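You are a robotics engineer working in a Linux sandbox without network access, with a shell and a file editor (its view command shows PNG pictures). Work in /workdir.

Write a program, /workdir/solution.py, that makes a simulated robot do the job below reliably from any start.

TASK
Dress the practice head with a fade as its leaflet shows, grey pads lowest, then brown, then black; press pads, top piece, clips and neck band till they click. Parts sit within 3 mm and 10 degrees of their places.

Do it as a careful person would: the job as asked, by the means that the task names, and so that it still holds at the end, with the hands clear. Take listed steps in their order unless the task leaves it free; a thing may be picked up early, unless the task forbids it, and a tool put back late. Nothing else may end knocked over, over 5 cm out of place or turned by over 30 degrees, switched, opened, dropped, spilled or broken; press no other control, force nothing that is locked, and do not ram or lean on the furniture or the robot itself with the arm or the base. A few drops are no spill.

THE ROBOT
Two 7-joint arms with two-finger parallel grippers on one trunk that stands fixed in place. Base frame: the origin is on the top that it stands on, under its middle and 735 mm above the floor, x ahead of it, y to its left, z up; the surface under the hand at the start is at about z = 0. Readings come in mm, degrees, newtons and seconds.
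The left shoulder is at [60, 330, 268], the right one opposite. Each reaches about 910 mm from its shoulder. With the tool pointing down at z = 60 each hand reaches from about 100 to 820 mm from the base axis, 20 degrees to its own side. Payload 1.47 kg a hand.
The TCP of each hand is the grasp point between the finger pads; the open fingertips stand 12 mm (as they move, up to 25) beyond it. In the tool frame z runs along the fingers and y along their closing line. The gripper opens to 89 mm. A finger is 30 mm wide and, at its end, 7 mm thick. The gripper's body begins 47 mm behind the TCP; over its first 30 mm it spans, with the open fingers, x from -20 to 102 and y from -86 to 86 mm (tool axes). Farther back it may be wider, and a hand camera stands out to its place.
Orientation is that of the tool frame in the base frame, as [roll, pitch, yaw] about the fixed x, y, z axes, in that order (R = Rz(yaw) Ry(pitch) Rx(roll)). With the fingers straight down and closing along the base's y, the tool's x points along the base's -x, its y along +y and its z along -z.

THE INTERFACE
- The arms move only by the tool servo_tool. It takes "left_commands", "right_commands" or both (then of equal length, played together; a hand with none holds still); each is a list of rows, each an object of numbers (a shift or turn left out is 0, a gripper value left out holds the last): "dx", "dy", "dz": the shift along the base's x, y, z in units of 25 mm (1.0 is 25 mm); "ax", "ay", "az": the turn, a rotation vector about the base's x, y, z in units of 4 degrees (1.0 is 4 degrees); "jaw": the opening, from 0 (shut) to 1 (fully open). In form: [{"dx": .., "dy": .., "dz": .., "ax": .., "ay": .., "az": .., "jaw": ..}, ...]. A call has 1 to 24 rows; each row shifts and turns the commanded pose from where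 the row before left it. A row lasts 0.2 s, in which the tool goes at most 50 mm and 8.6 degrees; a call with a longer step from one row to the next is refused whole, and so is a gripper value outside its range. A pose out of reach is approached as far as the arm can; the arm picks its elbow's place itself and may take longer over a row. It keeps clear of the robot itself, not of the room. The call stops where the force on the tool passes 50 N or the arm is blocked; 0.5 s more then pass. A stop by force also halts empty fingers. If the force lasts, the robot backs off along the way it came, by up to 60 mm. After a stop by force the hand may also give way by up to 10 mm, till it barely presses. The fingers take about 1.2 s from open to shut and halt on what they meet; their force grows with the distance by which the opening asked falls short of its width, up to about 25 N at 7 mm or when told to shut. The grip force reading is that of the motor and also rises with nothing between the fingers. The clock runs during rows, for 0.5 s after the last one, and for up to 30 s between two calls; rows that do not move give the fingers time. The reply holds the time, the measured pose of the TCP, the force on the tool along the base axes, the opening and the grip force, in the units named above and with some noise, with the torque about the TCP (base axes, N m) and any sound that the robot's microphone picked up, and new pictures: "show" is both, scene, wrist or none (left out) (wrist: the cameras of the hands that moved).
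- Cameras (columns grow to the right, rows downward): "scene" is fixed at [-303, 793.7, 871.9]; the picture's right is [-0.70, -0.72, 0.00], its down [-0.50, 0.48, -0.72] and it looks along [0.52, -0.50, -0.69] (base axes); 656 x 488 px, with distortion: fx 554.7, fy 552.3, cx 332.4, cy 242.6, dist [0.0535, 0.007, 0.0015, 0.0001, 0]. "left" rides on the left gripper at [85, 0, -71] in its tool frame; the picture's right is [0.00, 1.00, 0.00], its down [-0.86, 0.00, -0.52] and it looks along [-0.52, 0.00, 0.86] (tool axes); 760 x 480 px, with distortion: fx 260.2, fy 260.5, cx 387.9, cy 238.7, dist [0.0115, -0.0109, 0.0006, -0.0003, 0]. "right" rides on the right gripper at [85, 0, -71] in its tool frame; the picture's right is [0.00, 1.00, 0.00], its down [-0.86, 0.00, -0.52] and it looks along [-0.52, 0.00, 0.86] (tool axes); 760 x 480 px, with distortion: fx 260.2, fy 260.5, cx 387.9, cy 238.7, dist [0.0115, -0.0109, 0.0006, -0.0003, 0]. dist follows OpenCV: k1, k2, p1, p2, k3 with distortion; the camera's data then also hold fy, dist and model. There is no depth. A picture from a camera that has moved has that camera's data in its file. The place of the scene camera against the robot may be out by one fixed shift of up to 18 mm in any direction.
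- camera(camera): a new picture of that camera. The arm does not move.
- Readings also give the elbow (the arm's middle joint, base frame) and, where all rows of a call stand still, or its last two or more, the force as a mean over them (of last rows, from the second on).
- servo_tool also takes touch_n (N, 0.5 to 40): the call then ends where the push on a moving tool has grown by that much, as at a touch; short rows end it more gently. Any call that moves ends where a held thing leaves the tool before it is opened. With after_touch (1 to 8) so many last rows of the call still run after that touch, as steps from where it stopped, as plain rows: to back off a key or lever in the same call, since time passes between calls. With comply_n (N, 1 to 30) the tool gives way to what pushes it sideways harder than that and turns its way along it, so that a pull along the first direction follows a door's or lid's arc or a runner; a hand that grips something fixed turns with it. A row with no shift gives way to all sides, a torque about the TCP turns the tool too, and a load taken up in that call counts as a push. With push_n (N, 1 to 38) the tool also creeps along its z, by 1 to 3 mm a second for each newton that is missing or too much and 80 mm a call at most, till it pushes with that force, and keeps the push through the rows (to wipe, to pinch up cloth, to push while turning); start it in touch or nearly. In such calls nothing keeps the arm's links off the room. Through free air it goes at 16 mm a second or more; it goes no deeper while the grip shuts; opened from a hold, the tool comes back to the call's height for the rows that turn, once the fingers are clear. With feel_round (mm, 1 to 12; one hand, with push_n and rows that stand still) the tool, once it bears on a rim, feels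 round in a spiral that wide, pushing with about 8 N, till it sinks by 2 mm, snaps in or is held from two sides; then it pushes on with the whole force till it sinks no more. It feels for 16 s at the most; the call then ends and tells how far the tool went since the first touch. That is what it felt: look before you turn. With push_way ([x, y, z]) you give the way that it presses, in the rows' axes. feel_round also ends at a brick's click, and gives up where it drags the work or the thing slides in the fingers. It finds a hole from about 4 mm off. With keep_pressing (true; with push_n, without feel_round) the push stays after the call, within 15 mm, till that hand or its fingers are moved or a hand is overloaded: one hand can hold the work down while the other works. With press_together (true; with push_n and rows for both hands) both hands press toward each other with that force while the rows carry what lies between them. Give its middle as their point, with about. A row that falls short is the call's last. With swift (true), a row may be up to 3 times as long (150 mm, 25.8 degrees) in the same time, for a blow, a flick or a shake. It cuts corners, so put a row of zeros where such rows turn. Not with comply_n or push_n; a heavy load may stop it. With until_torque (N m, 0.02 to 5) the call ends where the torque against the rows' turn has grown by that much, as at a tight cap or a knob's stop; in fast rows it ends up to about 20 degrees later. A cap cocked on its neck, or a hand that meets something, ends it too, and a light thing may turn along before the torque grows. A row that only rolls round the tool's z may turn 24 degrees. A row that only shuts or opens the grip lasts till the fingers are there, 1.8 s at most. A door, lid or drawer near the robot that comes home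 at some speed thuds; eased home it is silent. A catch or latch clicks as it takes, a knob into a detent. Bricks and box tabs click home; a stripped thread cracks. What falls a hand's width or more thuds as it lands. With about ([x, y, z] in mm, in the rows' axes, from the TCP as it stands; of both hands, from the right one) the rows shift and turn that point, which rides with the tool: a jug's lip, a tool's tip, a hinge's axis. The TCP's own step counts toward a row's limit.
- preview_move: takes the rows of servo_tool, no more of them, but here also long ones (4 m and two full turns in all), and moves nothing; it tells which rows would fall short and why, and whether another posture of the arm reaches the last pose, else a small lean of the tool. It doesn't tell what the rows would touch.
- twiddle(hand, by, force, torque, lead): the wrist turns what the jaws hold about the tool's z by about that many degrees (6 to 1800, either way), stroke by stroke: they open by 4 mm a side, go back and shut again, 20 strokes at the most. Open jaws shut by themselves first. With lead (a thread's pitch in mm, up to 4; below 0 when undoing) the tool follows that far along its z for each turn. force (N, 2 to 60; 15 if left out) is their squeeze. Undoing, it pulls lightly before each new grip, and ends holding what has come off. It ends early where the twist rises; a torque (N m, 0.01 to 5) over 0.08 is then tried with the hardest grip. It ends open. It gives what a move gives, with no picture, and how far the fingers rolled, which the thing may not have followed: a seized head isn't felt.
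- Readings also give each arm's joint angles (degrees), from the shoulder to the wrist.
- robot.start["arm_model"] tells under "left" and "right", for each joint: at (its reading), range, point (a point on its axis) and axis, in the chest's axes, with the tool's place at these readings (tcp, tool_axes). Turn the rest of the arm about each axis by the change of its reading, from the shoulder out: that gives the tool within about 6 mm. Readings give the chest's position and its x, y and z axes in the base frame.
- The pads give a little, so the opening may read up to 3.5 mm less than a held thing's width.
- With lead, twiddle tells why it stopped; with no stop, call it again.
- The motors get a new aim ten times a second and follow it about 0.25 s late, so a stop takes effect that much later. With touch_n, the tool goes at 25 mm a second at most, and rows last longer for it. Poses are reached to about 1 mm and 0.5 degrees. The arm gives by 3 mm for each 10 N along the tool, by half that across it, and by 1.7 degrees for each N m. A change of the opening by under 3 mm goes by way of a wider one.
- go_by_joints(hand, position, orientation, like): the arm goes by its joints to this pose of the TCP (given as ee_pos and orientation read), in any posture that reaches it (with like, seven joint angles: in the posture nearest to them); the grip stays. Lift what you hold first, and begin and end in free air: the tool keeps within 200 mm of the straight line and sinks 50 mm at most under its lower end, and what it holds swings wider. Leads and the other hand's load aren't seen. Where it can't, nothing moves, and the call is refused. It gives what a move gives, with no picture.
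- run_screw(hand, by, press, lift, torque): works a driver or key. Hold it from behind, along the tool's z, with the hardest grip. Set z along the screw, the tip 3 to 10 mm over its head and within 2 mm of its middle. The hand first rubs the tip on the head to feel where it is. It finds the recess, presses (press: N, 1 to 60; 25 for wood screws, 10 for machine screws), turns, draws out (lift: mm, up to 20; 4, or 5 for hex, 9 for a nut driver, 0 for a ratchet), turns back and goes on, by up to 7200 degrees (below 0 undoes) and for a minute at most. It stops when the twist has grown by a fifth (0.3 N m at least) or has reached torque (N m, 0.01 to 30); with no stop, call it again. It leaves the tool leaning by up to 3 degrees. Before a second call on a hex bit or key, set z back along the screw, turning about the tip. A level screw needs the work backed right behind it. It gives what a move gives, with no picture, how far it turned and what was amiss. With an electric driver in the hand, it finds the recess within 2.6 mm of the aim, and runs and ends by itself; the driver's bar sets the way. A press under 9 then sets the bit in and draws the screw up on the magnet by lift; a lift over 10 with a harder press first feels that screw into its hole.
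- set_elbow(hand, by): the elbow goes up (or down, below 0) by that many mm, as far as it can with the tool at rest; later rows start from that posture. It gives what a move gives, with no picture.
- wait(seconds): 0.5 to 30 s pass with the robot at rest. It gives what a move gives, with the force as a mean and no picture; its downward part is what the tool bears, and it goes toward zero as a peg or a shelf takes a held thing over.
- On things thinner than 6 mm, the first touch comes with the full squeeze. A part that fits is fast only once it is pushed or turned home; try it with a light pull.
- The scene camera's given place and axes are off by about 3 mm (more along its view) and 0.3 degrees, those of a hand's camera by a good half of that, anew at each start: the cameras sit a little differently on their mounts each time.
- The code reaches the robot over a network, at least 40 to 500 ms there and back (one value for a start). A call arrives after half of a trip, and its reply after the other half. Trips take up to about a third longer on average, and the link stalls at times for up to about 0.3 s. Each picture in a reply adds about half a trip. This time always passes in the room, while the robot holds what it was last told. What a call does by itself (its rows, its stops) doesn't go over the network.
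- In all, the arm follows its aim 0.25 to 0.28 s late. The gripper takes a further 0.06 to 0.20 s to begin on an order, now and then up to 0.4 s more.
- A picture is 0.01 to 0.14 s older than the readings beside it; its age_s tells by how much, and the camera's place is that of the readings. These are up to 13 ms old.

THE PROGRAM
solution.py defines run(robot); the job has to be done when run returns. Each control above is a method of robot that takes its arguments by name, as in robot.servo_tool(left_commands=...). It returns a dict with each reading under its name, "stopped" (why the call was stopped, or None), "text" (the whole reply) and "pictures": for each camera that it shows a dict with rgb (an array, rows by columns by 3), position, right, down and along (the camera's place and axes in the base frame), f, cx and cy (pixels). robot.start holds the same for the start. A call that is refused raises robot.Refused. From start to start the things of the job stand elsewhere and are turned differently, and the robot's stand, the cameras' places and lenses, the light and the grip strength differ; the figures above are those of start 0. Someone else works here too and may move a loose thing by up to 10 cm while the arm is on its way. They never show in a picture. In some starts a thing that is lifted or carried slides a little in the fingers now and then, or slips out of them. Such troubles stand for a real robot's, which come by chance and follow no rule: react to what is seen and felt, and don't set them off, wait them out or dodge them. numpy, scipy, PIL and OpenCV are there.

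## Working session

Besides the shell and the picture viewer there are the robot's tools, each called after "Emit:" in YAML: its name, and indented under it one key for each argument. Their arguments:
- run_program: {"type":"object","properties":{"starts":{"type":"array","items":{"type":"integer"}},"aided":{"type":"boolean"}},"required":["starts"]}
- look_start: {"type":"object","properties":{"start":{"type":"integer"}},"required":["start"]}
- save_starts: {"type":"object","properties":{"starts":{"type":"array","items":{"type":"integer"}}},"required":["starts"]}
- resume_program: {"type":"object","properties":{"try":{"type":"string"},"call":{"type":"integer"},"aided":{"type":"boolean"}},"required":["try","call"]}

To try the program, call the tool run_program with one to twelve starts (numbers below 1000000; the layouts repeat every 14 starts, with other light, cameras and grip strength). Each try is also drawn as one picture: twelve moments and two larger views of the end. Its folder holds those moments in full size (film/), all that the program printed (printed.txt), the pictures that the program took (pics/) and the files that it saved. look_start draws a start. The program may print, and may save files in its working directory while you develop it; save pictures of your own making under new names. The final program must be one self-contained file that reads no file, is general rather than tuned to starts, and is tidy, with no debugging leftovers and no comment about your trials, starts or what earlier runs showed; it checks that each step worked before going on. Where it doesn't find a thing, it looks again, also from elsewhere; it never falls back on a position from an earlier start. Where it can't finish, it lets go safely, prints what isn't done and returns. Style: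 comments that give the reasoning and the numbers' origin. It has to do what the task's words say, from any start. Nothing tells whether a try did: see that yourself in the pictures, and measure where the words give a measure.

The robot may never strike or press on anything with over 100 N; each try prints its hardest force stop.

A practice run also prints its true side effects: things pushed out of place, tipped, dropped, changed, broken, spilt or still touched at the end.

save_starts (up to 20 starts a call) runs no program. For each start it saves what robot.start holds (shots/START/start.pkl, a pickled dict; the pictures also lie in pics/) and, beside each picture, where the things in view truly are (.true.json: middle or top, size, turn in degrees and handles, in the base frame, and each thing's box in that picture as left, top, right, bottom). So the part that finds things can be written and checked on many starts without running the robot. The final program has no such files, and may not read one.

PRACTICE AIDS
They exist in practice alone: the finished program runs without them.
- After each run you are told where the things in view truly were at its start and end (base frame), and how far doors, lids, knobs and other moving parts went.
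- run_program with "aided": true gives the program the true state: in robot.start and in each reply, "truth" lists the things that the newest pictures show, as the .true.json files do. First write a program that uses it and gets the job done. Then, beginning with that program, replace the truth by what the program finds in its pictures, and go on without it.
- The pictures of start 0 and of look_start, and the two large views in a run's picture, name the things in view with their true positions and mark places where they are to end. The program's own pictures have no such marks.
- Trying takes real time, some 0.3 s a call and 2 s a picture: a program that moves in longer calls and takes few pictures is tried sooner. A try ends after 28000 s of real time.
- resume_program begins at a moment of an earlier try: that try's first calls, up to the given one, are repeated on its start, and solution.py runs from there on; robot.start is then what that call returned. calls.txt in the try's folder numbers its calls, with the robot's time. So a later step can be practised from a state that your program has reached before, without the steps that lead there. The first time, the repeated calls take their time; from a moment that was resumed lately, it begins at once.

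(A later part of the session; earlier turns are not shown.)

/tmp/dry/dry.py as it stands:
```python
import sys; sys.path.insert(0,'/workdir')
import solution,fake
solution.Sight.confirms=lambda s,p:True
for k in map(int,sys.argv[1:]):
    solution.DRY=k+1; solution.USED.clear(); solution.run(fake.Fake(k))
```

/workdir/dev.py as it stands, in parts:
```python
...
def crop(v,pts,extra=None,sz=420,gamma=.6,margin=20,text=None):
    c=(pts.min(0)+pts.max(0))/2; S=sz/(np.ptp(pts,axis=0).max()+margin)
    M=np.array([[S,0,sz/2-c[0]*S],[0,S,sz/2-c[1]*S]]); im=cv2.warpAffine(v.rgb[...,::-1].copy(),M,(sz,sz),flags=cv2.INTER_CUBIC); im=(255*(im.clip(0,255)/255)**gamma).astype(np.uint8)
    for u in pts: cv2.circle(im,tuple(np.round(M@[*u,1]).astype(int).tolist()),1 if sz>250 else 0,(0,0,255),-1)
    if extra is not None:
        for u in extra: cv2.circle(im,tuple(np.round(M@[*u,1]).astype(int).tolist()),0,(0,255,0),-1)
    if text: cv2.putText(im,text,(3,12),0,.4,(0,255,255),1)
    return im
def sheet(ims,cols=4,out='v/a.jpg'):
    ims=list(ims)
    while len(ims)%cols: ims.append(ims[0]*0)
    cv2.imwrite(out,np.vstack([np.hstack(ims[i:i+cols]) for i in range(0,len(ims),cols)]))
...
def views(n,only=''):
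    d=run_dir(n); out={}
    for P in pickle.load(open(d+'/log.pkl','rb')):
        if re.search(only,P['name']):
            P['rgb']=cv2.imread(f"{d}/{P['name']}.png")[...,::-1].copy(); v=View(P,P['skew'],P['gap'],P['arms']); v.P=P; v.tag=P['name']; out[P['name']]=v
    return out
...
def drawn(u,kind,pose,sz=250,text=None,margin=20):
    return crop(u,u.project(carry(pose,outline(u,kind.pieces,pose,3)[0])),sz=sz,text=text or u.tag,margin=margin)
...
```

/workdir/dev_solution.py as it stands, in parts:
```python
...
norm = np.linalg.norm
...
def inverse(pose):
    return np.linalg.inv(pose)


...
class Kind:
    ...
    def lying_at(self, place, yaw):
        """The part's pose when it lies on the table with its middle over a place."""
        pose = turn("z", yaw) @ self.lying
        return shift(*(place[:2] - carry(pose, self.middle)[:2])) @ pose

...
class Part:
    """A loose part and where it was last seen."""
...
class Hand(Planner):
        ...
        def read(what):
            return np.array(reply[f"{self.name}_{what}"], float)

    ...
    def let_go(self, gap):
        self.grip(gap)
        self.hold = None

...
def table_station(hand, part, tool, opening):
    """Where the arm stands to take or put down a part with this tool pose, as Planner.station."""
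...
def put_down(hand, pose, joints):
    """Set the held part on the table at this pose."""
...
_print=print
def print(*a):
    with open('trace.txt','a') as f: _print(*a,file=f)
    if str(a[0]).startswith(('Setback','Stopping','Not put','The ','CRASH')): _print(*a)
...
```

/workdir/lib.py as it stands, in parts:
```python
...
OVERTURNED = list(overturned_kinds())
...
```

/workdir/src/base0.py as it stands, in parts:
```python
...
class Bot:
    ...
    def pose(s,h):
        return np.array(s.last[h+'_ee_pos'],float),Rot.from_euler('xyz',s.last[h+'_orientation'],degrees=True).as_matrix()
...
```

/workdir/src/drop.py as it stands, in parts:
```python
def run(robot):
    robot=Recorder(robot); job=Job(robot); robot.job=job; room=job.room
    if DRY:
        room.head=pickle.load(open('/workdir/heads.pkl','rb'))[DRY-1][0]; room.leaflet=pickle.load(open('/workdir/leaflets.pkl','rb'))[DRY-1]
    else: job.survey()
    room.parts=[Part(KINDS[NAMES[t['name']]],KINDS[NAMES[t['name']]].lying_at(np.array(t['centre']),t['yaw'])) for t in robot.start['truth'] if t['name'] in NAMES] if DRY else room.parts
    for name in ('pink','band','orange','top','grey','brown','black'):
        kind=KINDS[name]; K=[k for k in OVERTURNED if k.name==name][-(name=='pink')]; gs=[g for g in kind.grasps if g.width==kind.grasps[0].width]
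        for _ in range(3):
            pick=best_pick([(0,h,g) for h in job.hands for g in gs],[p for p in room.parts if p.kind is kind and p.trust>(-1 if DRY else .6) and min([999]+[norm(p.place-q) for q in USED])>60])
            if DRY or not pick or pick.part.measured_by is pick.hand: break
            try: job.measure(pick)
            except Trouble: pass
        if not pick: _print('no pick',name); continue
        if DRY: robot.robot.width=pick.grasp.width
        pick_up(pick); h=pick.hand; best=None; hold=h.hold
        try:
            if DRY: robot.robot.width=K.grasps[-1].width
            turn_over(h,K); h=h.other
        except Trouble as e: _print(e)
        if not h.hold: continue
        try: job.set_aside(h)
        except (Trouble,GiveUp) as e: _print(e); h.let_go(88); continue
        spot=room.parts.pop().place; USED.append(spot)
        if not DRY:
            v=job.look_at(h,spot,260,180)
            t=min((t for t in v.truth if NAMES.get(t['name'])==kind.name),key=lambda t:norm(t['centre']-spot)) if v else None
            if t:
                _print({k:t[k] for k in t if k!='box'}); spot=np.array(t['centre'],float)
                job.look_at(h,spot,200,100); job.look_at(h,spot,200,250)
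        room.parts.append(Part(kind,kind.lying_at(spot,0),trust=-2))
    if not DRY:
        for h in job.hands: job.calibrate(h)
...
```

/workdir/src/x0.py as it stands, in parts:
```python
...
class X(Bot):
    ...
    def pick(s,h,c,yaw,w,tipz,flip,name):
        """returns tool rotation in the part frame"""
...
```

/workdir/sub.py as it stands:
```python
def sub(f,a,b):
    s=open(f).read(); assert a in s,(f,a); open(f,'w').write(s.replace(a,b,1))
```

```bash
cd /workdir; cat runs/013_start0/trace.txt | cut -c1-250 | head -30; python3 - <<'EOF'
from dev import *
V=views(13,'turn_over|put_down|run'); print(list(V))
sheet([cv2.putText(cv2.resize(v.rgb[...,::-1].astype(np.uint8),None,fx=.5,fy=.5,interpolation=cv2.INTER_AREA),n,(3,12),0,.4,(0,255,255)) for n,v in V.items()],4)
EOF
```

```text
left 4 [374.2 144.8   0.2   0.   -0.   -0.1] [-0.2 -0.9  0.9 -0.  -0.   0.1] 0.93
right 3 [375.4 144.8   0.8  -0.    0.    0.1] [-1.2  0.6 -3.   0.1  0.  -0. ] 0.86
head [374.2 144.8   0.2   0.   -0.   -0.1] leaflet [ 502.2 -133.2    0.     0.     0.    -0.1] parts 13
  seen [214.4  34.   14.3] 108 ov 0.77 fit 0.79 lead 1.00 moved 3 1 ERR [-0.2 -0.3] -180
  meeting -12 42 (array([   1.7,  -17.4,   22.2,  122.9,   52.4,   81.1, -134.6]), array([ 51.8,  17.8, -65.8, 103.4, -44.4, 103.5,  77.1]))
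  slid [-0.2  0.1  0.7 -1.5  0.6 -0.3] 0.88 036_turn_over
  taken 42.0 42 (np.float64(0.8385678781600301), np.float64(0.16014527885304214)) [-0.5 -0.4  0.6] [-0.1 -0.3  0.9]
  aside -0.0 [238.3 -60.    8.4   0.    0.    0. ]
  seen [ 255.3 -229.4   28.3] 18 ov 0.81 fit 0.85 lead 1.00 moved 2 0 ERR [-0.8 -0.1] 0
  meeting 0 6 (array([-45.3, -16.9,  15. , 124.2, -42.9,  72.4, -67.2]), array([-16. ,  19.3,  23.8,  96.8,  49. , 123.3, 125.4]))
  slid [-1.4  0.3 -1.2  0.3 -2.8  0.1] 0.99 076_turn_over
  taken 8.0 6 (np.float64(1.165920144560793), np.float64(0.191517016013269)) [1.6 0.6 0.9] [-0.2  0.1 -0.8]
  aside -5.0 [ 263.3 -276.7   12.6    0.     0.   -45. ]
POSTURE [ 139.1   56.1 -145.4  161.6 -136.9  -53.3  144. ] [ 145.    52.3 -147.6  160.6 -141.5  -49.5  150. ]
  seen [ 350.7 -125.2   14.3] 6 ov 0.67 fit 0.96 lead 1.00 moved 3 0 ERR [-0.3 -0.1] 0
  meeting 0 42 (array([-53.9, -23.1,  62.6, 141.1, 110. ,  97.6, -22.4]), array([ 13.9, -11.1,  -5.2, 142. , -85.1,  97.2, 116.3]))
  slid [ 0.1 -0.8  1.8 -2.8 -0.4  0.8] 0.83 122_turn_over
  taken 41.8 42 (np.float64(0.9091114422059747), np.float64(0.3435663337265072)) [-3.9  1.2  1.8] [-0.5  0.1 -0.2]
  aside -1.0 [ 340. -140.   16.    0.    0.   45.]
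CRASH Traceback (most recent call last):
  File "solution.py", line 1821, in run
    try: _run(robot)
         ~~~~^^^^^^^
  File "solution.py", line 1811, in run
    t=min((t for t in v.truth if NAMES.get(t['name'])==kind.name),key=lambda t:norm(t['centre']-spot)) if v else None
      ~~~^^^^^^^^^^^^^^^^^^^^^^^^^^^^^^^^^^^^^^^^^^^^^^^^^^^^^^^^^^^^^^^^^^^^^^^^^^^^^^^^^^^^^^^^^^^^^
ValueError: min() iterable argument is empty

['036_turn_over', '042_turn_over', '047_put_down', '054_run', '057_run', '060_run', '076_turn_over', '082_turn_over', '090_put_down', '097_run', '101_run', '105_run', '122_turn_over', '128_turn_over', '133_put_down', '140_run']
```

View /workdir/v/a.jpg

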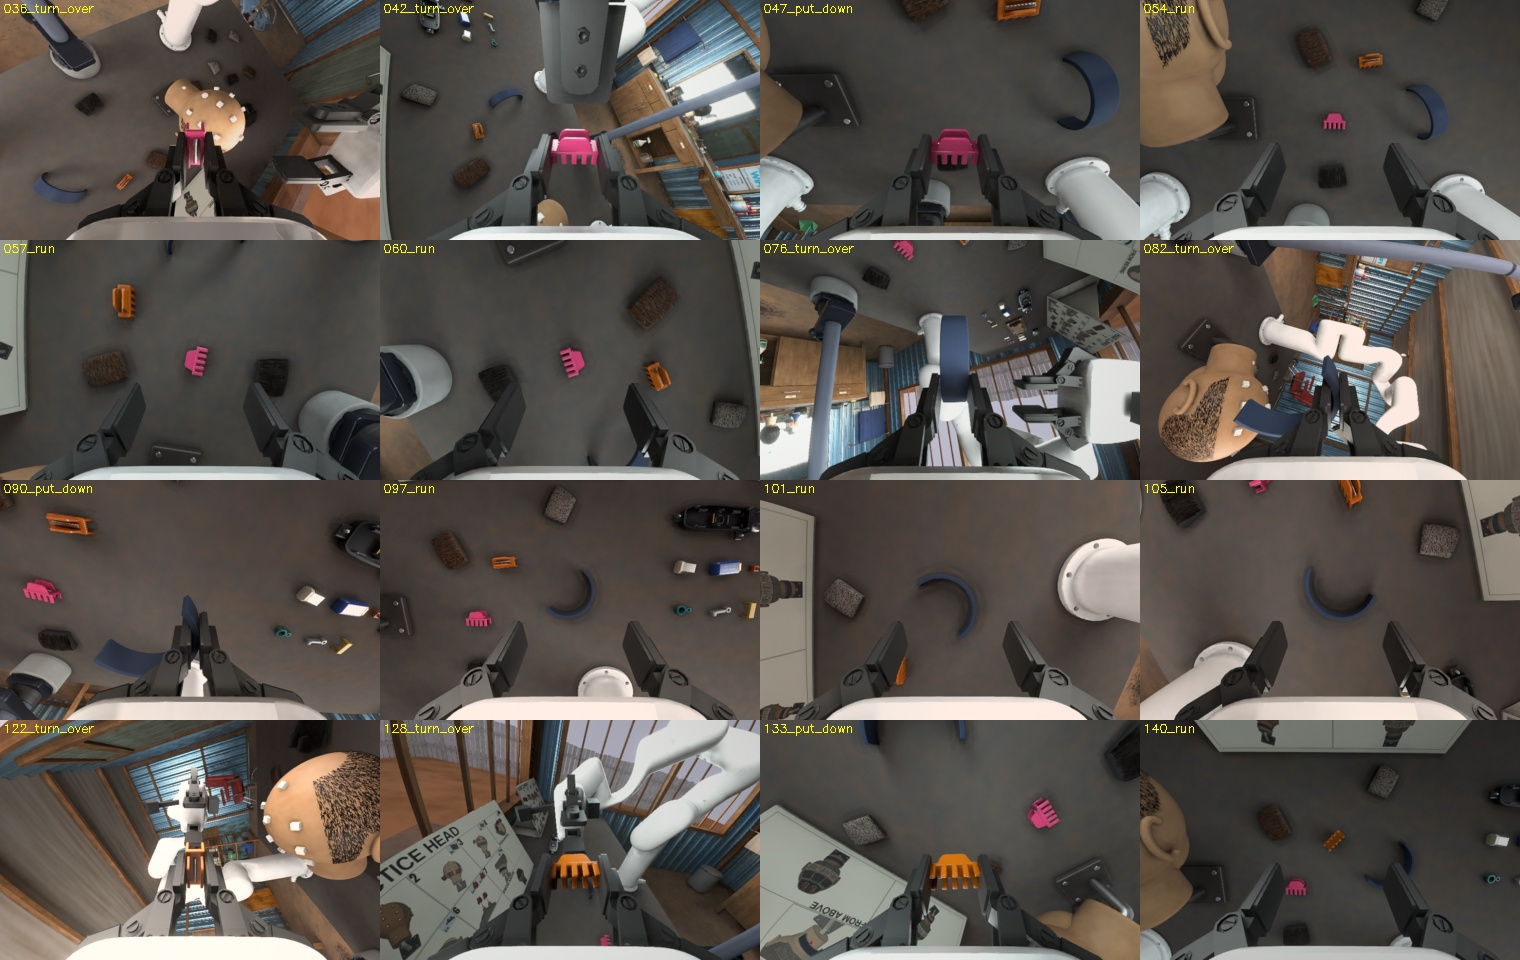

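```bash
cd /workdir && python3 - <<'EOF'
from sub import sub
f='src/drop.py'
sub(f,"('pink','band','orange','top','grey','brown','black')","('top','grey','black','brown')")
sub(f,"key=lambda t:norm(t['centre']-spot)) if v else None","key=lambda t:norm(t['centre']-spot),default={'centre':spot}) if v else None")
sub(f,"spot=np.array(t['centre'],float)\n","spot=np.array(t['centre'],float) if norm(t['centre']-spot)<40 else spot\n")
sub(f,"except (Trouble,GiveUp) as e: _print(e); h.let_go(88); continue","""except GiveUp as e:
            for yaw in range(0,360,30):
                p=Part(K,K.lying_at(pick.part.place,yaw)); s=table_station(h,p,p.pose@inverse(h.hold.pose),h.hold.grasp.opening)
                if s: put_down(h,p.pose,s.joints); break
            else: h.let_go(88); continue
        except Trouble as e: _print(e); continue""")
s=open(f).read()+'''_run2=run
def run(robot):
    try: _run2(robot)
    except Exception:
        import traceback; print('CRASH',traceback.format_exc()[-1200:])
'''
open(f,'w').write(s)
EOF
cat dev_solution.py src/drop.py > solution.py; cd /tmp/dry; python3 dry.py 0
```

```text
(no output)
```

Emit:
run_program:
  starts: [0,2]
  aided: true

```text
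start 0: the program ran to its end; ended at 431 s after 229 calls; force stops 0; side effects: none; picture: runs/014_start0/film.png
truly, at the start (base frame, mm): stubble pad middle [247.0, 390.0, 7.0], turned 170.0 degrees; stubble pad middle [187.0, 598.0, 7.0], turned -143.0 degrees; stubble pad middle [451.0, -234.0, 7.0], turned -28.0 degrees; short hair pad middle [271.0, 251.0, 10.0], turned 158.0 degrees; short hair pad middle [364.0, 538.0, 10.0], turned 25.0 degrees; short hair pad middle [373.0, -22.0, 10.0], turned -154.0 degrees; long hair pad middle [134.0, 475.0, 11.0], turned -55.0 degrees; long hair pad middle [335.0, 421.0, 11.0], turned -106.0 degrees; long hair pad middle [122.0, -56.0, 11.0], turned -84.0 degrees; top hair piece middle [493.0, 365.0, 24.0], turned -105.0 degrees; orange claw clip middle [351.0, -125.0, 15.0], turned 6.0 degrees; pink claw clip middle [214.0, 34.0, 15.0], turned -72.0 degrees; neck band middle [256.0, -229.0, 28.0], turned 18.0 degrees; practice head leaflet middle [601.0, -138.0, 133.0], turned -90.0 degrees
truly, at the end (base frame, mm): stubble pad middle [247.0, 390.0, 7.0], turned 170.0 degrees; stubble pad middle [187.0, 598.0, 7.0], turned -143.0 degrees; stubble pad middle [240.0, -81.0, 8.0], turned -45.0 degrees; short hair pad middle [271.0, 251.0, 10.0], turned 158.0 degrees; short hair pad middle [421.0, -201.0, 10.0], turned 45.0 degrees; short hair pad middle [373.0, -22.0, 10.0], turned -154.0 degrees; long hair pad middle [134.0, 475.0, 11.0], turned -55.0 degrees; long hair pad middle [399.0, -298.0, 12.0], turned -136.0 degrees; long hair pad middle [122.0, -56.0, 11.0], turned -84.0 degrees; top hair piece middle [563.0, 319.0, 24.0], turned -135.0 degrees; orange claw clip middle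 [351.0, -125.0, 15.0], turned 6.0 degrees; pink claw clip middle [214.0, 34.0, 15.0], turned -72.0 degrees; neck band middle [256.0, -229.0, 28.0], turned 18.0 degrees
the other hand didn't get hold of the top piece
{'name': 'top hair piece', 'centre': [563.0, 319.0, 24.0], 'size': [129.0, 104.0, 56.0], 'yaw': -135.0, 'tilt': 6, 'foot_top_z': [-9.0, 57.0]}
{'name': 'stubble pad', 'centre': [240.0, -81.0, 8.0], 'size': [60.0, 43.0, 15.0], 'yaw': -45.0, 'tilt': 180, 'foot_top_z': [0.0, 16.0]}
{'name': 'long hair pad', 'centre': [399.0, -298.0, 12.0], 'size': [64.0, 49.0, 24.0], 'yaw': -136.0, 'tilt': 180, 'foot_top_z': [0.0, 24.0]}
{'name': 'short hair pad', 'centre': [421.0, -201.0, 10.0], 'size': [64.0, 47.0, 20.0], 'yaw': 45.0, 'tilt': 180, 'foot_top_z': [0.0, 20.0]}

start 2: the program ran to its end; ended at 393 s after 210 calls; force stops 0; side effects: head middle1 is still touched; picture: runs/014_start2/film.png
truly, at the start (base frame, mm): stubble pad middle [85.0, 159.0, 7.0], turned 25.0 degrees; stubble pad middle [388.0, 425.0, 7.0], turned -44.0 degrees; stubble pad middle [411.0, -175.0, 7.0], turned -101.0 degrees; short hair pad middle [112.0, 470.0, 10.0], turned 63.0 degrees; short hair pad middle [230.0, 154.0, 10.0], turned -83.0 degrees; short hair pad middle [140.0, 23.0, 10.0], turned -76.0 degrees; long hair pad middle [268.0, 335.0, 11.0], turned -82.0 degrees; long hair pad middle [319.0, 167.0, 11.0], turned -101.0 degrees; long hair pad middle [167.0, -196.0, 11.0], turned -89.0 degrees; top hair piece middle [458.0, 232.0, 24.0], turned -86.0 degrees; orange claw clip middle [502.0, 107.0, 15.0], turned 158.0 degrees; pink claw clip middle [372.0, -72.0, 15.0], turned -48.0 degrees; neck band middle [440.0, -287.0, 28.0],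 turned -50.0 degrees
truly, at the end (base frame, mm): stubble pad middle [85.0, 159.0, 7.0], turned 25.0 degrees; stubble pad middle [388.0, 425.0, 7.0], turned -44.0 degrees; stubble pad middle [301.0, -199.0, 8.0], turned -180.0 degrees; short hair pad middle [112.0, 470.0, 10.0], turned 63.0 degrees; short hair pad middle [393.0, 90.0, 341.0], turned -23.0 degrees; short hair pad middle [140.0, 23.0, 10.0], turned -76.0 degrees; long hair pad middle [301.0, 299.0, 12.0], turned 44.0 degrees; long hair pad middle [319.0, 167.0, 11.0], turned -101.0 degrees; long hair pad middle [167.0, -196.0, 11.0], turned -89.0 degrees; top hair piece middle [563.0, 261.0, 24.0], turned -45.0 degrees; orange claw clip middle [502.0, 107.0, 15.0], turned 158.0 degrees; pink claw clip middle [372.0, -72.0, 15.0], turned -48.0 degrees; neck band middle [440.0, -287.0, 28.0], turned -50.0 degrees
the other hand didn't get hold of the top piece
{'name': 'top hair piece', 'centre': [563.0, 261.0, 24.0], 'size': [129.0, 104.0, 56.0], 'yaw': -45.0, 'tilt': 6, 'foot_top_z': [-9.0, 57.0]}
{'name': 'stubble pad', 'centre': [301.0, -199.0, 8.0], 'size': [60.0, 43.0, 15.0], 'yaw': -180.0, 'tilt': 180, 'foot_top_z': [0.0, 16.0]}
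{'name': 'long hair pad', 'centre': [301.0, 299.0, 12.0], 'size': [64.0, 49.0, 24.0], 'yaw': 44.0, 'tilt': 180, 'foot_top_z': [0.0, 24.0]}
something lies where the brown pad was to go
CRASH Traceback (most recent call last):
  File "solution.py", line 1826, in run
    try: _run2(robot)
         ~~~~~^^^^^^^
  File "solution.py", line 1822, in run
    for h in job.hands: job.calibrate(h)
                        ~~~~~~~~~~~~~^^^
  File "solution.py", line 1569, in calibrate
    hand.travel(station.joints)
    ~~~~~~~~~~~^^^^^^^^^^^^^^^^
  File "solution.py", line 990, in travel
    self.other.park()
    ~~~~~~~~~~~~~~~^^
  File "solution.py", line 1025, in park
    self.travel(self.rest, alone=False)
    ~~~~~~~~~~~^^^^^^^^^^^^^^^^^^^^^^^^
  File "solution.py", line 993, in travel
    for stop in self.route(goal, self.gap, held):
                ~~~~~~~~~~^^^^^^^^^^^^^^^^^^^^^^
  File "solution.py", line 898, in route
    raise Trouble(f"no free way for the {self.name} arm")
<run_path>.Trouble: no free way for the left arm
```

```bash
cd /workdir; cat runs/014_start[02]/trace.txt | grep -vE "^left|^right|^head|meeting" | cut -c1-200 | head -50; python3 - <<'EOF'
from dev import *
ims=[]
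for r in ('14.0','14.2'):
  V=views(r,'run')
  for n,v in list(V.items())[3:]: ims.append(crop(v,np.array([v.middle-60,v.middle+60]),sz=250,text=n,gamma=.8))
  V=views(r,'put_down')
  for n,v in list(V.items())[1:]: ims.append(drawn(v,[k for k in OVERTURNED if k.name==v.P['hold'][0]][0],v.tool@v.P['hold'][1]))
  v=list(views(r,'turn_over').values())[0]; ims.append(crop(v,np.array([v.middle-200,v.middle+200]),sz=250,text=v.tag,gamma=.8))
sheet(ims,6)
EOF
```

```text
  seen [490.3 364.4  23.6] -106 ov 0.88 fit 0.55 lead 0.22 moved 2 3 ERR [1.4 0.1] -1
  slid [ 0.  -0.1  0.  -0.5 -0.1 -0. ] 0.48 043_turn_over
  taken 19.7 13 (np.float64(1.6524258675117869), np.float64(0.49903416863654326)) [-0.9  1.9  2.7] [-0.5  0.7  0.4]
  aside -0.0 [ 549.9  330.1   18.     3.1   -7.5 -134.8]
  slid [-0.1  0.4  1.   2.4  0.3 -0. ] 0.35 053_put_down
  seen [ 451.3 -234.5    7.6] -28 ov 0.84 fit 0.83 lead 0.23 moved 3 1 ERR [ 0.5 -0.5] -0
POSTURE [ 82.2 -29.9 -64.9 141.5 -97.7 122.5 115.7] [  85.8  -34.8  -66.9  142.1 -100.8  127.2  114.9]
  taken 57.9 58 (np.float64(1.257048285340698), np.float64(0.3259979260727669)) [ 0.   0.  -0.1] [ 0.6 -0.3  0.6]
  aside -0.0 [238.8 -81.2  11.3   0.    0.  135. ]
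  slid [-0.7  3.6 -3.9 -3.4  2.4  0.8] 0.17 099_put_down
  seen [333.1 420.8  10.3] -107 ov 0.84 fit 0.59 lead 0.17 moved 4 1 ERR [ 0.7 -1.6] -1
  slid [ 7.6  1.5 -1.5  2.2 -9.6 -0.2] 0.0 132_turn_over
  taken 62.8 62 (np.float64(1.080477623869079), np.float64(0.09699799841656759)) [-0.7  0.3  0.2] [-0.8 -0.4  0.2]
  aside -1.0 [ 401.2 -301.2   16.9    0.     0.    45. ]
  slid [ 0.1  0.1 -0.8 -3.6 -0.6 -0.9] 0.17 142_put_down
  seen [363.8 538.1   9.9] 26 ov 0.91 fit 0.62 lead 1.00 moved 1 1 ERR [-0.1  0.2] 1
POSTURE [  90.6  -29.4  -64.9  144.3 -100.5  101.9  -40.6] [  94.8  -34.4  -67.4  144.7 -103.1  106.9  -41.4]
POSTURE [  65.5  -37.1  -69.8  142.1 -118.3  110.4    2.3] [  68.3  -42.5  -71.   142.7 -122.   115.     0.1]
  slid [ 1.1 -0.5 -1.  -1.2 -1.  -1.3] 0.75 177_turn_over
  taken 62.9 63 (np.float64(2.4169493850070194), np.float64(0.3007568126500154)) [ 4.2 -1.6  0.1] [ 0.  -0.3 -0.8]
  aside -0.0 [ 420.  -200.    14.8   -0.    -0.  -135. ]
  slid [-0.4 -0.2 -2.2 -2.9  1.5 -0.5] 0.04 188_put_down
  seen [456.3 230.9  23.6] -85 ov 0.80 fit 0.51 lead 0.24 moved 1 3 ERR [0.9 0.7] 1
  slid [ 0.  -0.  -1.8  4.2  0.   0.2] 0.21 044_turn_over
  taken 19.6 13 (np.float64(1.469653298319677), np.float64(0.45895564580941356)) [1.  1.9 0.8] [-0.9 -0.4 -1.3]
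  aside -1.0 [549.9 249.9  18.    6.1  -2.5 -45. ]
  slid [ 0.  -0.3  0.5 -1.4  0.   0.2] 0.54 055_put_down
  seen [ 411.2 -175.5    7.6] -101 ov 0.85 fit 0.80 lead 0.28 moved 3 0 ERR [0.4 0. ] 0
  taken 58.3 58 (np.float64(1.3601402631307258), np.float64(0.17885816108291697)) [-0.9  0.5  1.1] [ 1.   0.2 -0.2]
  aside -2.0 [ 300.  -198.3   11.3    0.     0.     0. ]
  slid [-0.5 -0.8  1.9 -3.4  1.1  2.1] 0.04 100_put_down
  seen [267.  335.   10.3] -83 ov 0.85 fit 0.45 lead 0.12 moved 2 1 ERR [-0.1 -0.8] -1
  taken 61.3 62 (np.float64(1.5130813289258935), np.float64(0.31525780041384405)) [ 1.1 -0.4  3.1] [ 0.3  0.8 -0.1]
  aside -3.0 [ 298.8  301.2   16.9   -0.    -0.  -135. ]
  slid [-0.1 -1.1 -1.2  1.4 -0.4  0.6] 0.38 145_put_down
  seen [229.9 154.1   9.9] 97 ov 0.87 fit 0.66 lead 1.00 moved 2 5 ERR [0.1 0.1] 180
  slid [ 3.1  0.3 -2.   0.4 -1.   0.9] 0.3 175_turn_over
  taken 63.5 63 (np.float64(0.763405858189198), np.float64(0.2195247255163167)) [-1.2 -0.1 -0.3] [ 0.2 -0.3 -0.8]
  aside -4.0 [300.  300.   14.8   0.    0.    0. ]
  slid [ 0.1 -0.4 -0.2  4.  -0.9 -0.2] 0.17 189_put_down
CRASH Traceback (most recent call last):
  File "solution.py", line 1826, in run
    try: _run2(robot)
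         ~~~~~^^^^^^^
  File "solution.py", line 1822, in run
    for h in job.hands: job.calibrate(h)
                        ~~~~~~~~~~~~~^^^
  File "solution.py", line 1569, in calibrate
    hand.travel(station.joints)
    ~~~~~~~~~~~^^^^^^^^^^^^^^^^
```

View /workdir/v/a.jpg

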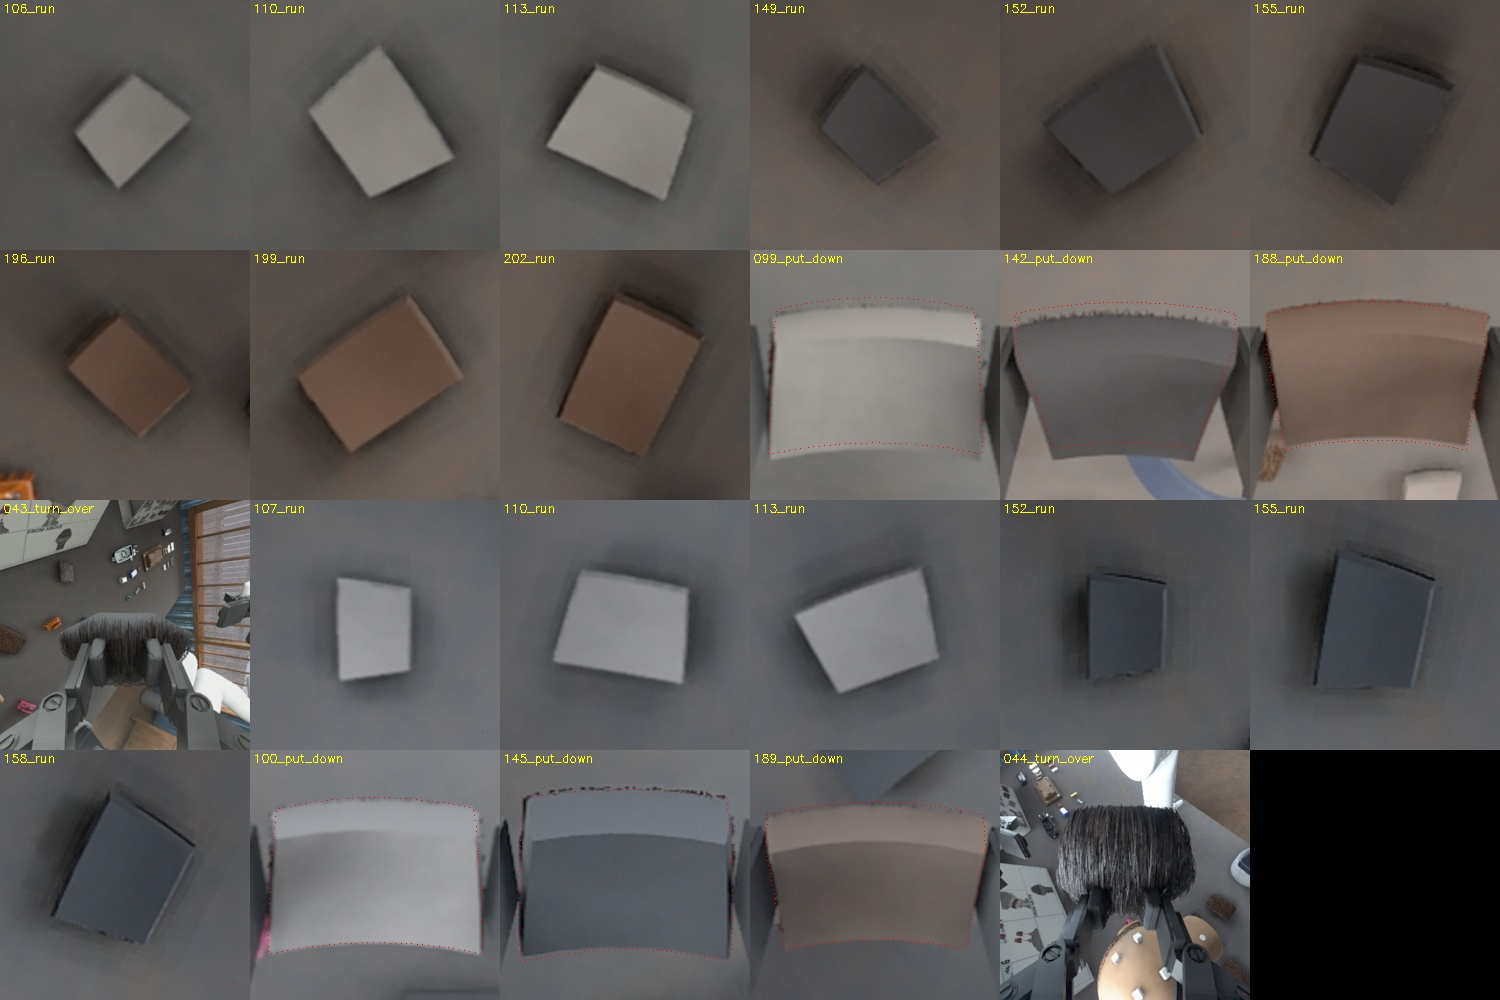

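```bash
cd /workdir && ls && wc -l prog/* && cat build.sh && cat prog/10_geometry* prog/20_shapes* prog/25_parts*
```

```text
build.sh
dev.py
dev_solution.py
devlib.py
fake.py
feas.py
fit0.py
geo.py
headfit0.py
heads.pkl
leaflets.pkl
lib.py
mont.py
pics
prog
runs
shots
solution.py
src
start0
sub.py
t.py
t2.py
t_det.py
t_hold.py
t_leaf.py
t_route.py
t_shapes.py
t_slide.py
v
   88 prog/10_geometry.py
   46 prog/20_shapes.py
  150 prog/25_parts.py
  110 prog/30_camera.py
   87 prog/35_fit.py
   85 prog/40_head.py
  111 prog/60_arm.py
   88 prog/65_room.py
  273 prog/70_hand.py
  177 prog/75_table.py
   62 prog/78_held.py
  103 prog/80_plan.py
  146 prog/85_handle.py
  218 prog/90_job.py
 1744 total
cat prog/*.py > devlib.py
cat devlib.py src/rec.py > dev_solution.py
grep -v '#DEV' devlib.py > lib.py
"""Dress the practice head: nine hair pads, the top piece, two claw clips and the neck band.

The hand cameras find the head by its studs and the parts by their outlines. Each part is then
picked up, looked at in the fingers, carried along a path checked against the head, the leaflet
and the robot itself, and pressed on till the microphone hears it snap.

Lengths are in mm, angles in degrees, forces in N; a pose is a 4 x 4 matrix in the base frame.
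"""
import collections
import functools
import itertools
import re

import cv2
import numpy as np
from scipy.ndimage import gaussian_filter1d
from scipy.spatial.transform import Rotation

norm = np.linalg.norm
HANDS = ("left", "right")


# ------------------------------------------------------------------------------------ geometry

def shift(x=0.0, y=0.0, z=0.0):
    pose = np.eye(4)
    pose[:3, 3] = x, y, z
    return pose


def turn(axis, degrees):
    """The turn about "x", "y" or "z"; an array of angles gives an array of poses."""
    angle = np.radians(degrees)
    i, j = {"x": (1, 2), "y": (2, 0), "z": (0, 1)}[axis]
    pose = np.zeros(np.shape(angle) + (4, 4)) + np.eye(4)
    pose[..., i, i] = pose[..., j, j] = np.cos(angle)
    pose[..., j, i] = np.sin(angle)
    pose[..., i, j] = -np.sin(angle)
    return pose


def nudge(six):
    """The pose of a shift and a rotation vector."""
    pose = shift(*six[:3])
    pose[:3, :3] = cv2.Rodrigues(np.radians(np.asarray(six[3:6], float)))[0]
    return pose


def six_of(pose):
    return np.r_[pose[:3, 3], Rotation.from_matrix(pose[:3, :3]).as_rotvec(degrees=True)]


def inverse(pose):
    return np.linalg.inv(pose)


def carry(pose, points):
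    return np.asarray(points, float) @ pose[:3, :3].T + pose[:3, 3]


def apart(a, b):
    """The distance and the angle between two poses."""
    six = six_of(inverse(a) @ b)
    return norm(six[:3]), norm(six[3:])


def heading(pose):
    return np.degrees(np.arctan2(pose[1, 0], pose[0, 0]))


def box(xs, ys, zs):
    return np.array(list(itertools.product(xs, ys, zs)), float)


def box_distance(points, low, high):
    """Signed distance from an axis-parallel box."""
    out = np.maximum(np.subtract(low, points), np.subtract(points, high))
    return norm(np.maximum(out, 0), axis=-1) + np.minimum(out.max(-1), 0)


def rod_distance(points, a, b):
    """Distance from the line segment a-b."""
    a, way = np.asarray(a, float), np.subtract(b, a)
    along = np.clip((points - a) @ way / (way @ way), 0, 1)
    return norm(points - a - along[..., None] * way, axis=-1)


DOWN = turn("y", 180)  # the tool's axes with the fingers straight down


# -------------------------------------------------------------------------------------- shapes
# The kit's dimensions, measured by triangulation. A shape is an array of convex pieces of eight
# corners each.

# The head's frame lies on the table under the middle of the skull, x toward the crown. The skull
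# is a ball, bowed forward on a neck that is bolted to the table.
SKULL_RADIUS = 89.0
SKULL = shift(z=134.0) @ turn("y", 68.0)  # z runs from the neck to the crown
ROWS = {"grey": -26.5, "brown": 0.0, "black": 27.0}  # the studs' latitudes
COLUMNS = (37.6, 0.0, -37.6)  # and longitudes
CROWN = 63.7  # the latitude of the top piece's stud


def on_skull(latitude, longitude, radius=SKULL_RADIUS):
    """A frame on the skull: z outward, y toward the crown."""
    return (SKULL @ turn("z", -90 - longitude) @ turn("x", 90 - latitude) @ shift(z=radius))


STUD_FRAMES = [on_skull(lat, lon) for lat in ROWS.values() for lon in COLUMNS] + [on_skull(CROWN, 0)]
STUD = box((-5.6, 5.6), (-5.6, 5.6), (-0.8, 6.4))

# The leaflet stands like a tent. Its frame lies in the middle of its front edge, x to the back.
LEAFLET_FACE = (140.0, 210.0, 265.0)  # the face's upper left corner
LEAFLET_DEPTH = 193.0
# The workplace in the head's frame: the table's edges, and where another job's things begin.
TABLE_X, TABLE_LEFT, NEXT_JOB = (-445.0, 345.0), 608.0, -590.0


def tip_length(gap):
    """How far the fingertips stand beyond the TCP: they swing on 55 mm links, from 12 mm when
    open to 25 mm at a gap of 18."""
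    return np.sqrt(55.0 ** 2 - (gap / 2 - 9) ** 2) - 30.0


def gripper_pieces(gap):
    """What the hand camera sees of its own gripper, in the tool frame."""
    tip, inner = tip_length(gap), gap / 2
    pieces = [box((-30, 33), (-54, 54), (-66, -46))]
    for side in (-1, 1):
        pieces += [box((-16, 16), side * np.array([inner, inner + 7.5]), (tip - 40, tip)),
                   box((-9, 9), side * np.array([inner + 5, inner + 13]), (tip - 44, tip - 9)),
                   box((-15, 15), side * np.array([inner, inner + 20]), (tip - 62, tip - 37)),
                   box((-12, 12), side * np.array([inner + 8, inner + 48]), (tip - 76, tip - 48))]
    return np.array(pieces)


def cells(lattice):
    """The convex pieces between the rows and columns of a two-layer lattice of points."""
    rows, columns = lattice.shape[:2]
    return np.array([lattice[i:i + 2, j:j + 2].reshape(8, 3)
                     for i in range(rows - 1) for j in range(columns - 1)])


def shell(directions, thickness, flare):
    """A patch of hair that lies on the skull in these directions from its middle; its top is
    its underside, raised and scaled by `flare`."""
    under = directions / norm(directions, axis=-1, keepdims=True) * 90.5 - [0, 0, SKULL_RADIUS]
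    return cells(np.stack([under, under * flare + [0, 0, thickness]], 2))


def direction(latitude, longitude, stud):
    """A direction from the skull's middle, in the frame of the middle stud at latitude `stud`."""
    return carry(inverse(on_skull(stud, 0, 0)), on_skull(latitude, longitude, 1)[:3, 3])


def pad_pieces(colour, thickness, flare):
    """A pad fills its cell of the studs' grid, with straight edges from corner to corner."""
    row = ROWS[colour]
    lower, upper = (np.linspace(direction(row + lat, 18, row), direction(row + lat, -18, row), 7)
                    for lat in (-12.5, 12.5))
    return shell(np.linspace(lower, upper, 5), thickness, flare)


TUFTS = {"orange": shift(-20.3, -0.4, 32.7), "pink": shift(20.3, -0.4, 32.7)}  # the clips' places


def top_pieces():
    corners = np.array([direction(42.8, lon, CROWN) for lon in (55.9, 17.9, -17.9, -55.9)])
    back = np.array([np.interp(np.linspace(0, 3, 10), range(4), c) for c in corners.T]).T
    front = np.linspace([-0.357, 0.592, 0.723], [0.357, 0.592, 0.723], 10)
    tufts = [carry(tuft, box((-4.5, 4.5), (-16, 16), (-22, -1))) for tuft in TUFTS.values()]
    return np.concatenate([shell(np.linspace(back, front, 8), 9.5, (1.11, 1.095, 0.8)), tufts])


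def clip_pieces():
    pieces = [box((-8.4, 8.4), (-20.7, 20.7), (0, 2.3))]
    for side in (-1, 1):
        wing, teeth = side * np.array([4.4, 6.4]), side * np.array([5.9, 8.4])
        pieces.append(np.r_[box(wing, (-17, 17), [2.3]), box(wing, (-10, 10), [16])])
        pieces += [box(teeth, (y - 2.2, y + 2.2), (-12.6, 0)) for y in np.linspace(-18, 18, 5)]
    return np.array(pieces)


def band_pieces():
    angle = np.radians(np.linspace(-94.3, 94.3, 17))[:, None, None]
    radius, y = np.array([47.8, 52.6]), np.array([[-12.6], [12.6]])
    return cells(np.stack(np.broadcast_arrays(radius * np.sin(angle), y,
                                              radius * np.cos(angle) - 48), -1))


class Grasp:
    """A way to hold a part: the fingers come down the z of the frame `spot` till their tips are
    level with it, and close on `width`. The hand is turned by `yaw` about that z and leans by
    `lean` about its closing line."""

    def __init__(self, width, spot, yaw, lean, mounts=False):
        self.width, self.yaw, self.lean = width, yaw, lean
        self.mounts = mounts  # False: good only to move the part across the table
        # A leaning finger holds with its lower corner, so that is brought nearer to the spot.
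        pivot = np.clip(0.4 * lean, -9, 9)
        dip = (15 - abs(pivot)) * abs(np.sin(np.radians(lean)))
        self.tool = (spot @ shift(z=dip) @ turn("z", yaw) @ turn("y", lean)
                     @ shift(x=-pivot) @ DOWN @ shift(z=-tip_length(width)))
        self.opening = max(width + 14, 28)


def grasps(width, spot, closing, mounting_lean=-1):
    """All grasps that close along one of a spot's axes, "x" or "y"."""
    return [Grasp(width, spot, yaw + 90 * (closing == "x"), lean, abs(lean) <= mounting_lean)
            for lean in (0, 12, -12, 24, -24, 36, -36, 50) for yaw in (0, 180)]


class Kind:
    """A kind of part. Its frame lies where it meets its stud or tuft: z outward, y toward the
    crown. On the table it rests tilted by `tilt` about its x."""

    def __init__(self, name, pieces, tilt, symmetric, ways):
        self.name, self.pieces, self.symmetric, self.grasps = name, pieces, symmetric, ways
        self.colour = "black" if name == "top" else name
        self.title = {"top": "top piece", "band": "neck band"}.get(
            name, name + (" pad" if name in ROWS else " clip"))
        self.lying = shift(z=-carry(turn("x", tilt), pieces)[..., 2].min()) @ turn("x", tilt)
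        self.low, self.high = pieces.min((0, 1)), pieces.max((0, 1))
        self.middle = (self.low + self.high) / 2
        self.upright, self.turned = self, np.eye(4)
        # For the planner: one 10 mm ball for each 16 mm cube that holds the middle of a piece.
        middles = pieces.mean(1)
        cube = np.unique(np.round(middles / 16), axis=0, return_inverse=True)[1].ravel()
        self.balls = np.array([[*middles[cube == k].mean(0), 10] for k in range(cube.max() + 1)])

    def balls_at(self, pose):
        return np.c_[carry(pose, self.balls[:, :3]), self.balls[:, 3]]

    def lying_at(self, place, yaw):
        """The part's pose when it lies on the table with its middle over a place."""
        pose = turn("z", yaw) @ self.lying
        return shift(*(place[:2] - carry(pose, self.middle)[:2])) @ pose

    def overturned(self, turned, tilt, symmetric, ways):
        """The kind as it may lie after a fall, in a frame whose z is up again."""
        other = Kind(self.name, carry(turned, self.pieces), tilt, symmetric, ways)
        other.upright, other.turned = self, turned
        return other


# Pads are put on held across their rows, where only the thinner row below is in the fingers'
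# way: the tips stay about level with that row's top. Likewise the band's stay above the neck.
KINDS = {kind.name: kind for kind in (
    Kind("grey", pad_pieces("grey", 9.3, (1.03, 1.025, 1.35)), 1.3, False,
         grasps(43, shift(0, -2, -1), "y", 36) + grasps(58, shift(0, -2, -1.5), "x")),
    Kind("brown", pad_pieces("brown", 13.2, (1.08, 1.07, 1.1)), 0, True,
         grasps(47, shift(z=7), "y", 12) + grasps(47, shift(), "y") + grasps(63, shift(z=-1), "x")),
    Kind("black", pad_pieces("black", 15.3, (1.145, 1.065, 1.05)), -1.3, False,
         grasps(48.5, shift(0, 2, 10.5), "y", 0) + grasps(48.5, shift(0, 2, 1), "y")
         + grasps(62, shift(y=2), "x")),
    Kind("top", top_pieces(), 6.4, False, grasps(50, shift(z=17), "x", 36)),
    *(Kind(name, clip_pieces(), 0, True,
           grasps(17, shift(z=-5), "x", 36) + grasps(42, shift(z=-6), "y")) for name in TUFTS),
    Kind("band", band_pieces(), 0, True,
         grasps(26, shift(z=0.5), "y", 12) + grasps(26, shift(z=-8), "y")))}
NECK = on_skull(0, 0, 48.5) @ shift(y=-108.3)  # the band's place


def overturned_kinds():
    """Pads and top piece on their backs, clips on their wings or sides, the band on its edge."""
    over = turn("y", 180)
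    for name in ROWS:
        pad = KINDS[name]
        spot = shift(0, pad.middle[1], 3 - pad.high[2])
        yield pad.overturned(over, 0, pad.symmetric, grasps(pad.grasps[0].width, spot, "y")
                             + grasps(pad.grasps[-1].width, spot, "x"))
    # The top piece is too wide for the fingers, so they take it by a side of its rim.
    rims = [over @ shift(z=-SKULL_RADIUS) @ turn("z", side) @ turn("x", -25) @ shift(z=95.5)
            @ turn("x", -90) for side in (-90, 90)]
    yield KINDS["top"].overturned(over, 0, False, [g for rim in rims for g in grasps(13, rim, "y")])
    for name in TUFTS:
        yield KINDS[name].overturned(over, 0, True, grasps(42, shift(z=-6), "y"))
        yield KINDS[name].overturned(turn("y", 90), 0, False, grasps(42, shift(-3, 0, -5), "y"))
    sides = [shift(0, 48, -8) @ turn("z", side) @ shift(y=-50.2) for side in (-60, 60)]
    yield KINDS["band"].overturned(turn("x", 90), 0, False,
                                   [g for side in sides for g in grasps(6, side, "y")])


OVERTURNED = list(overturned_kinds())
```

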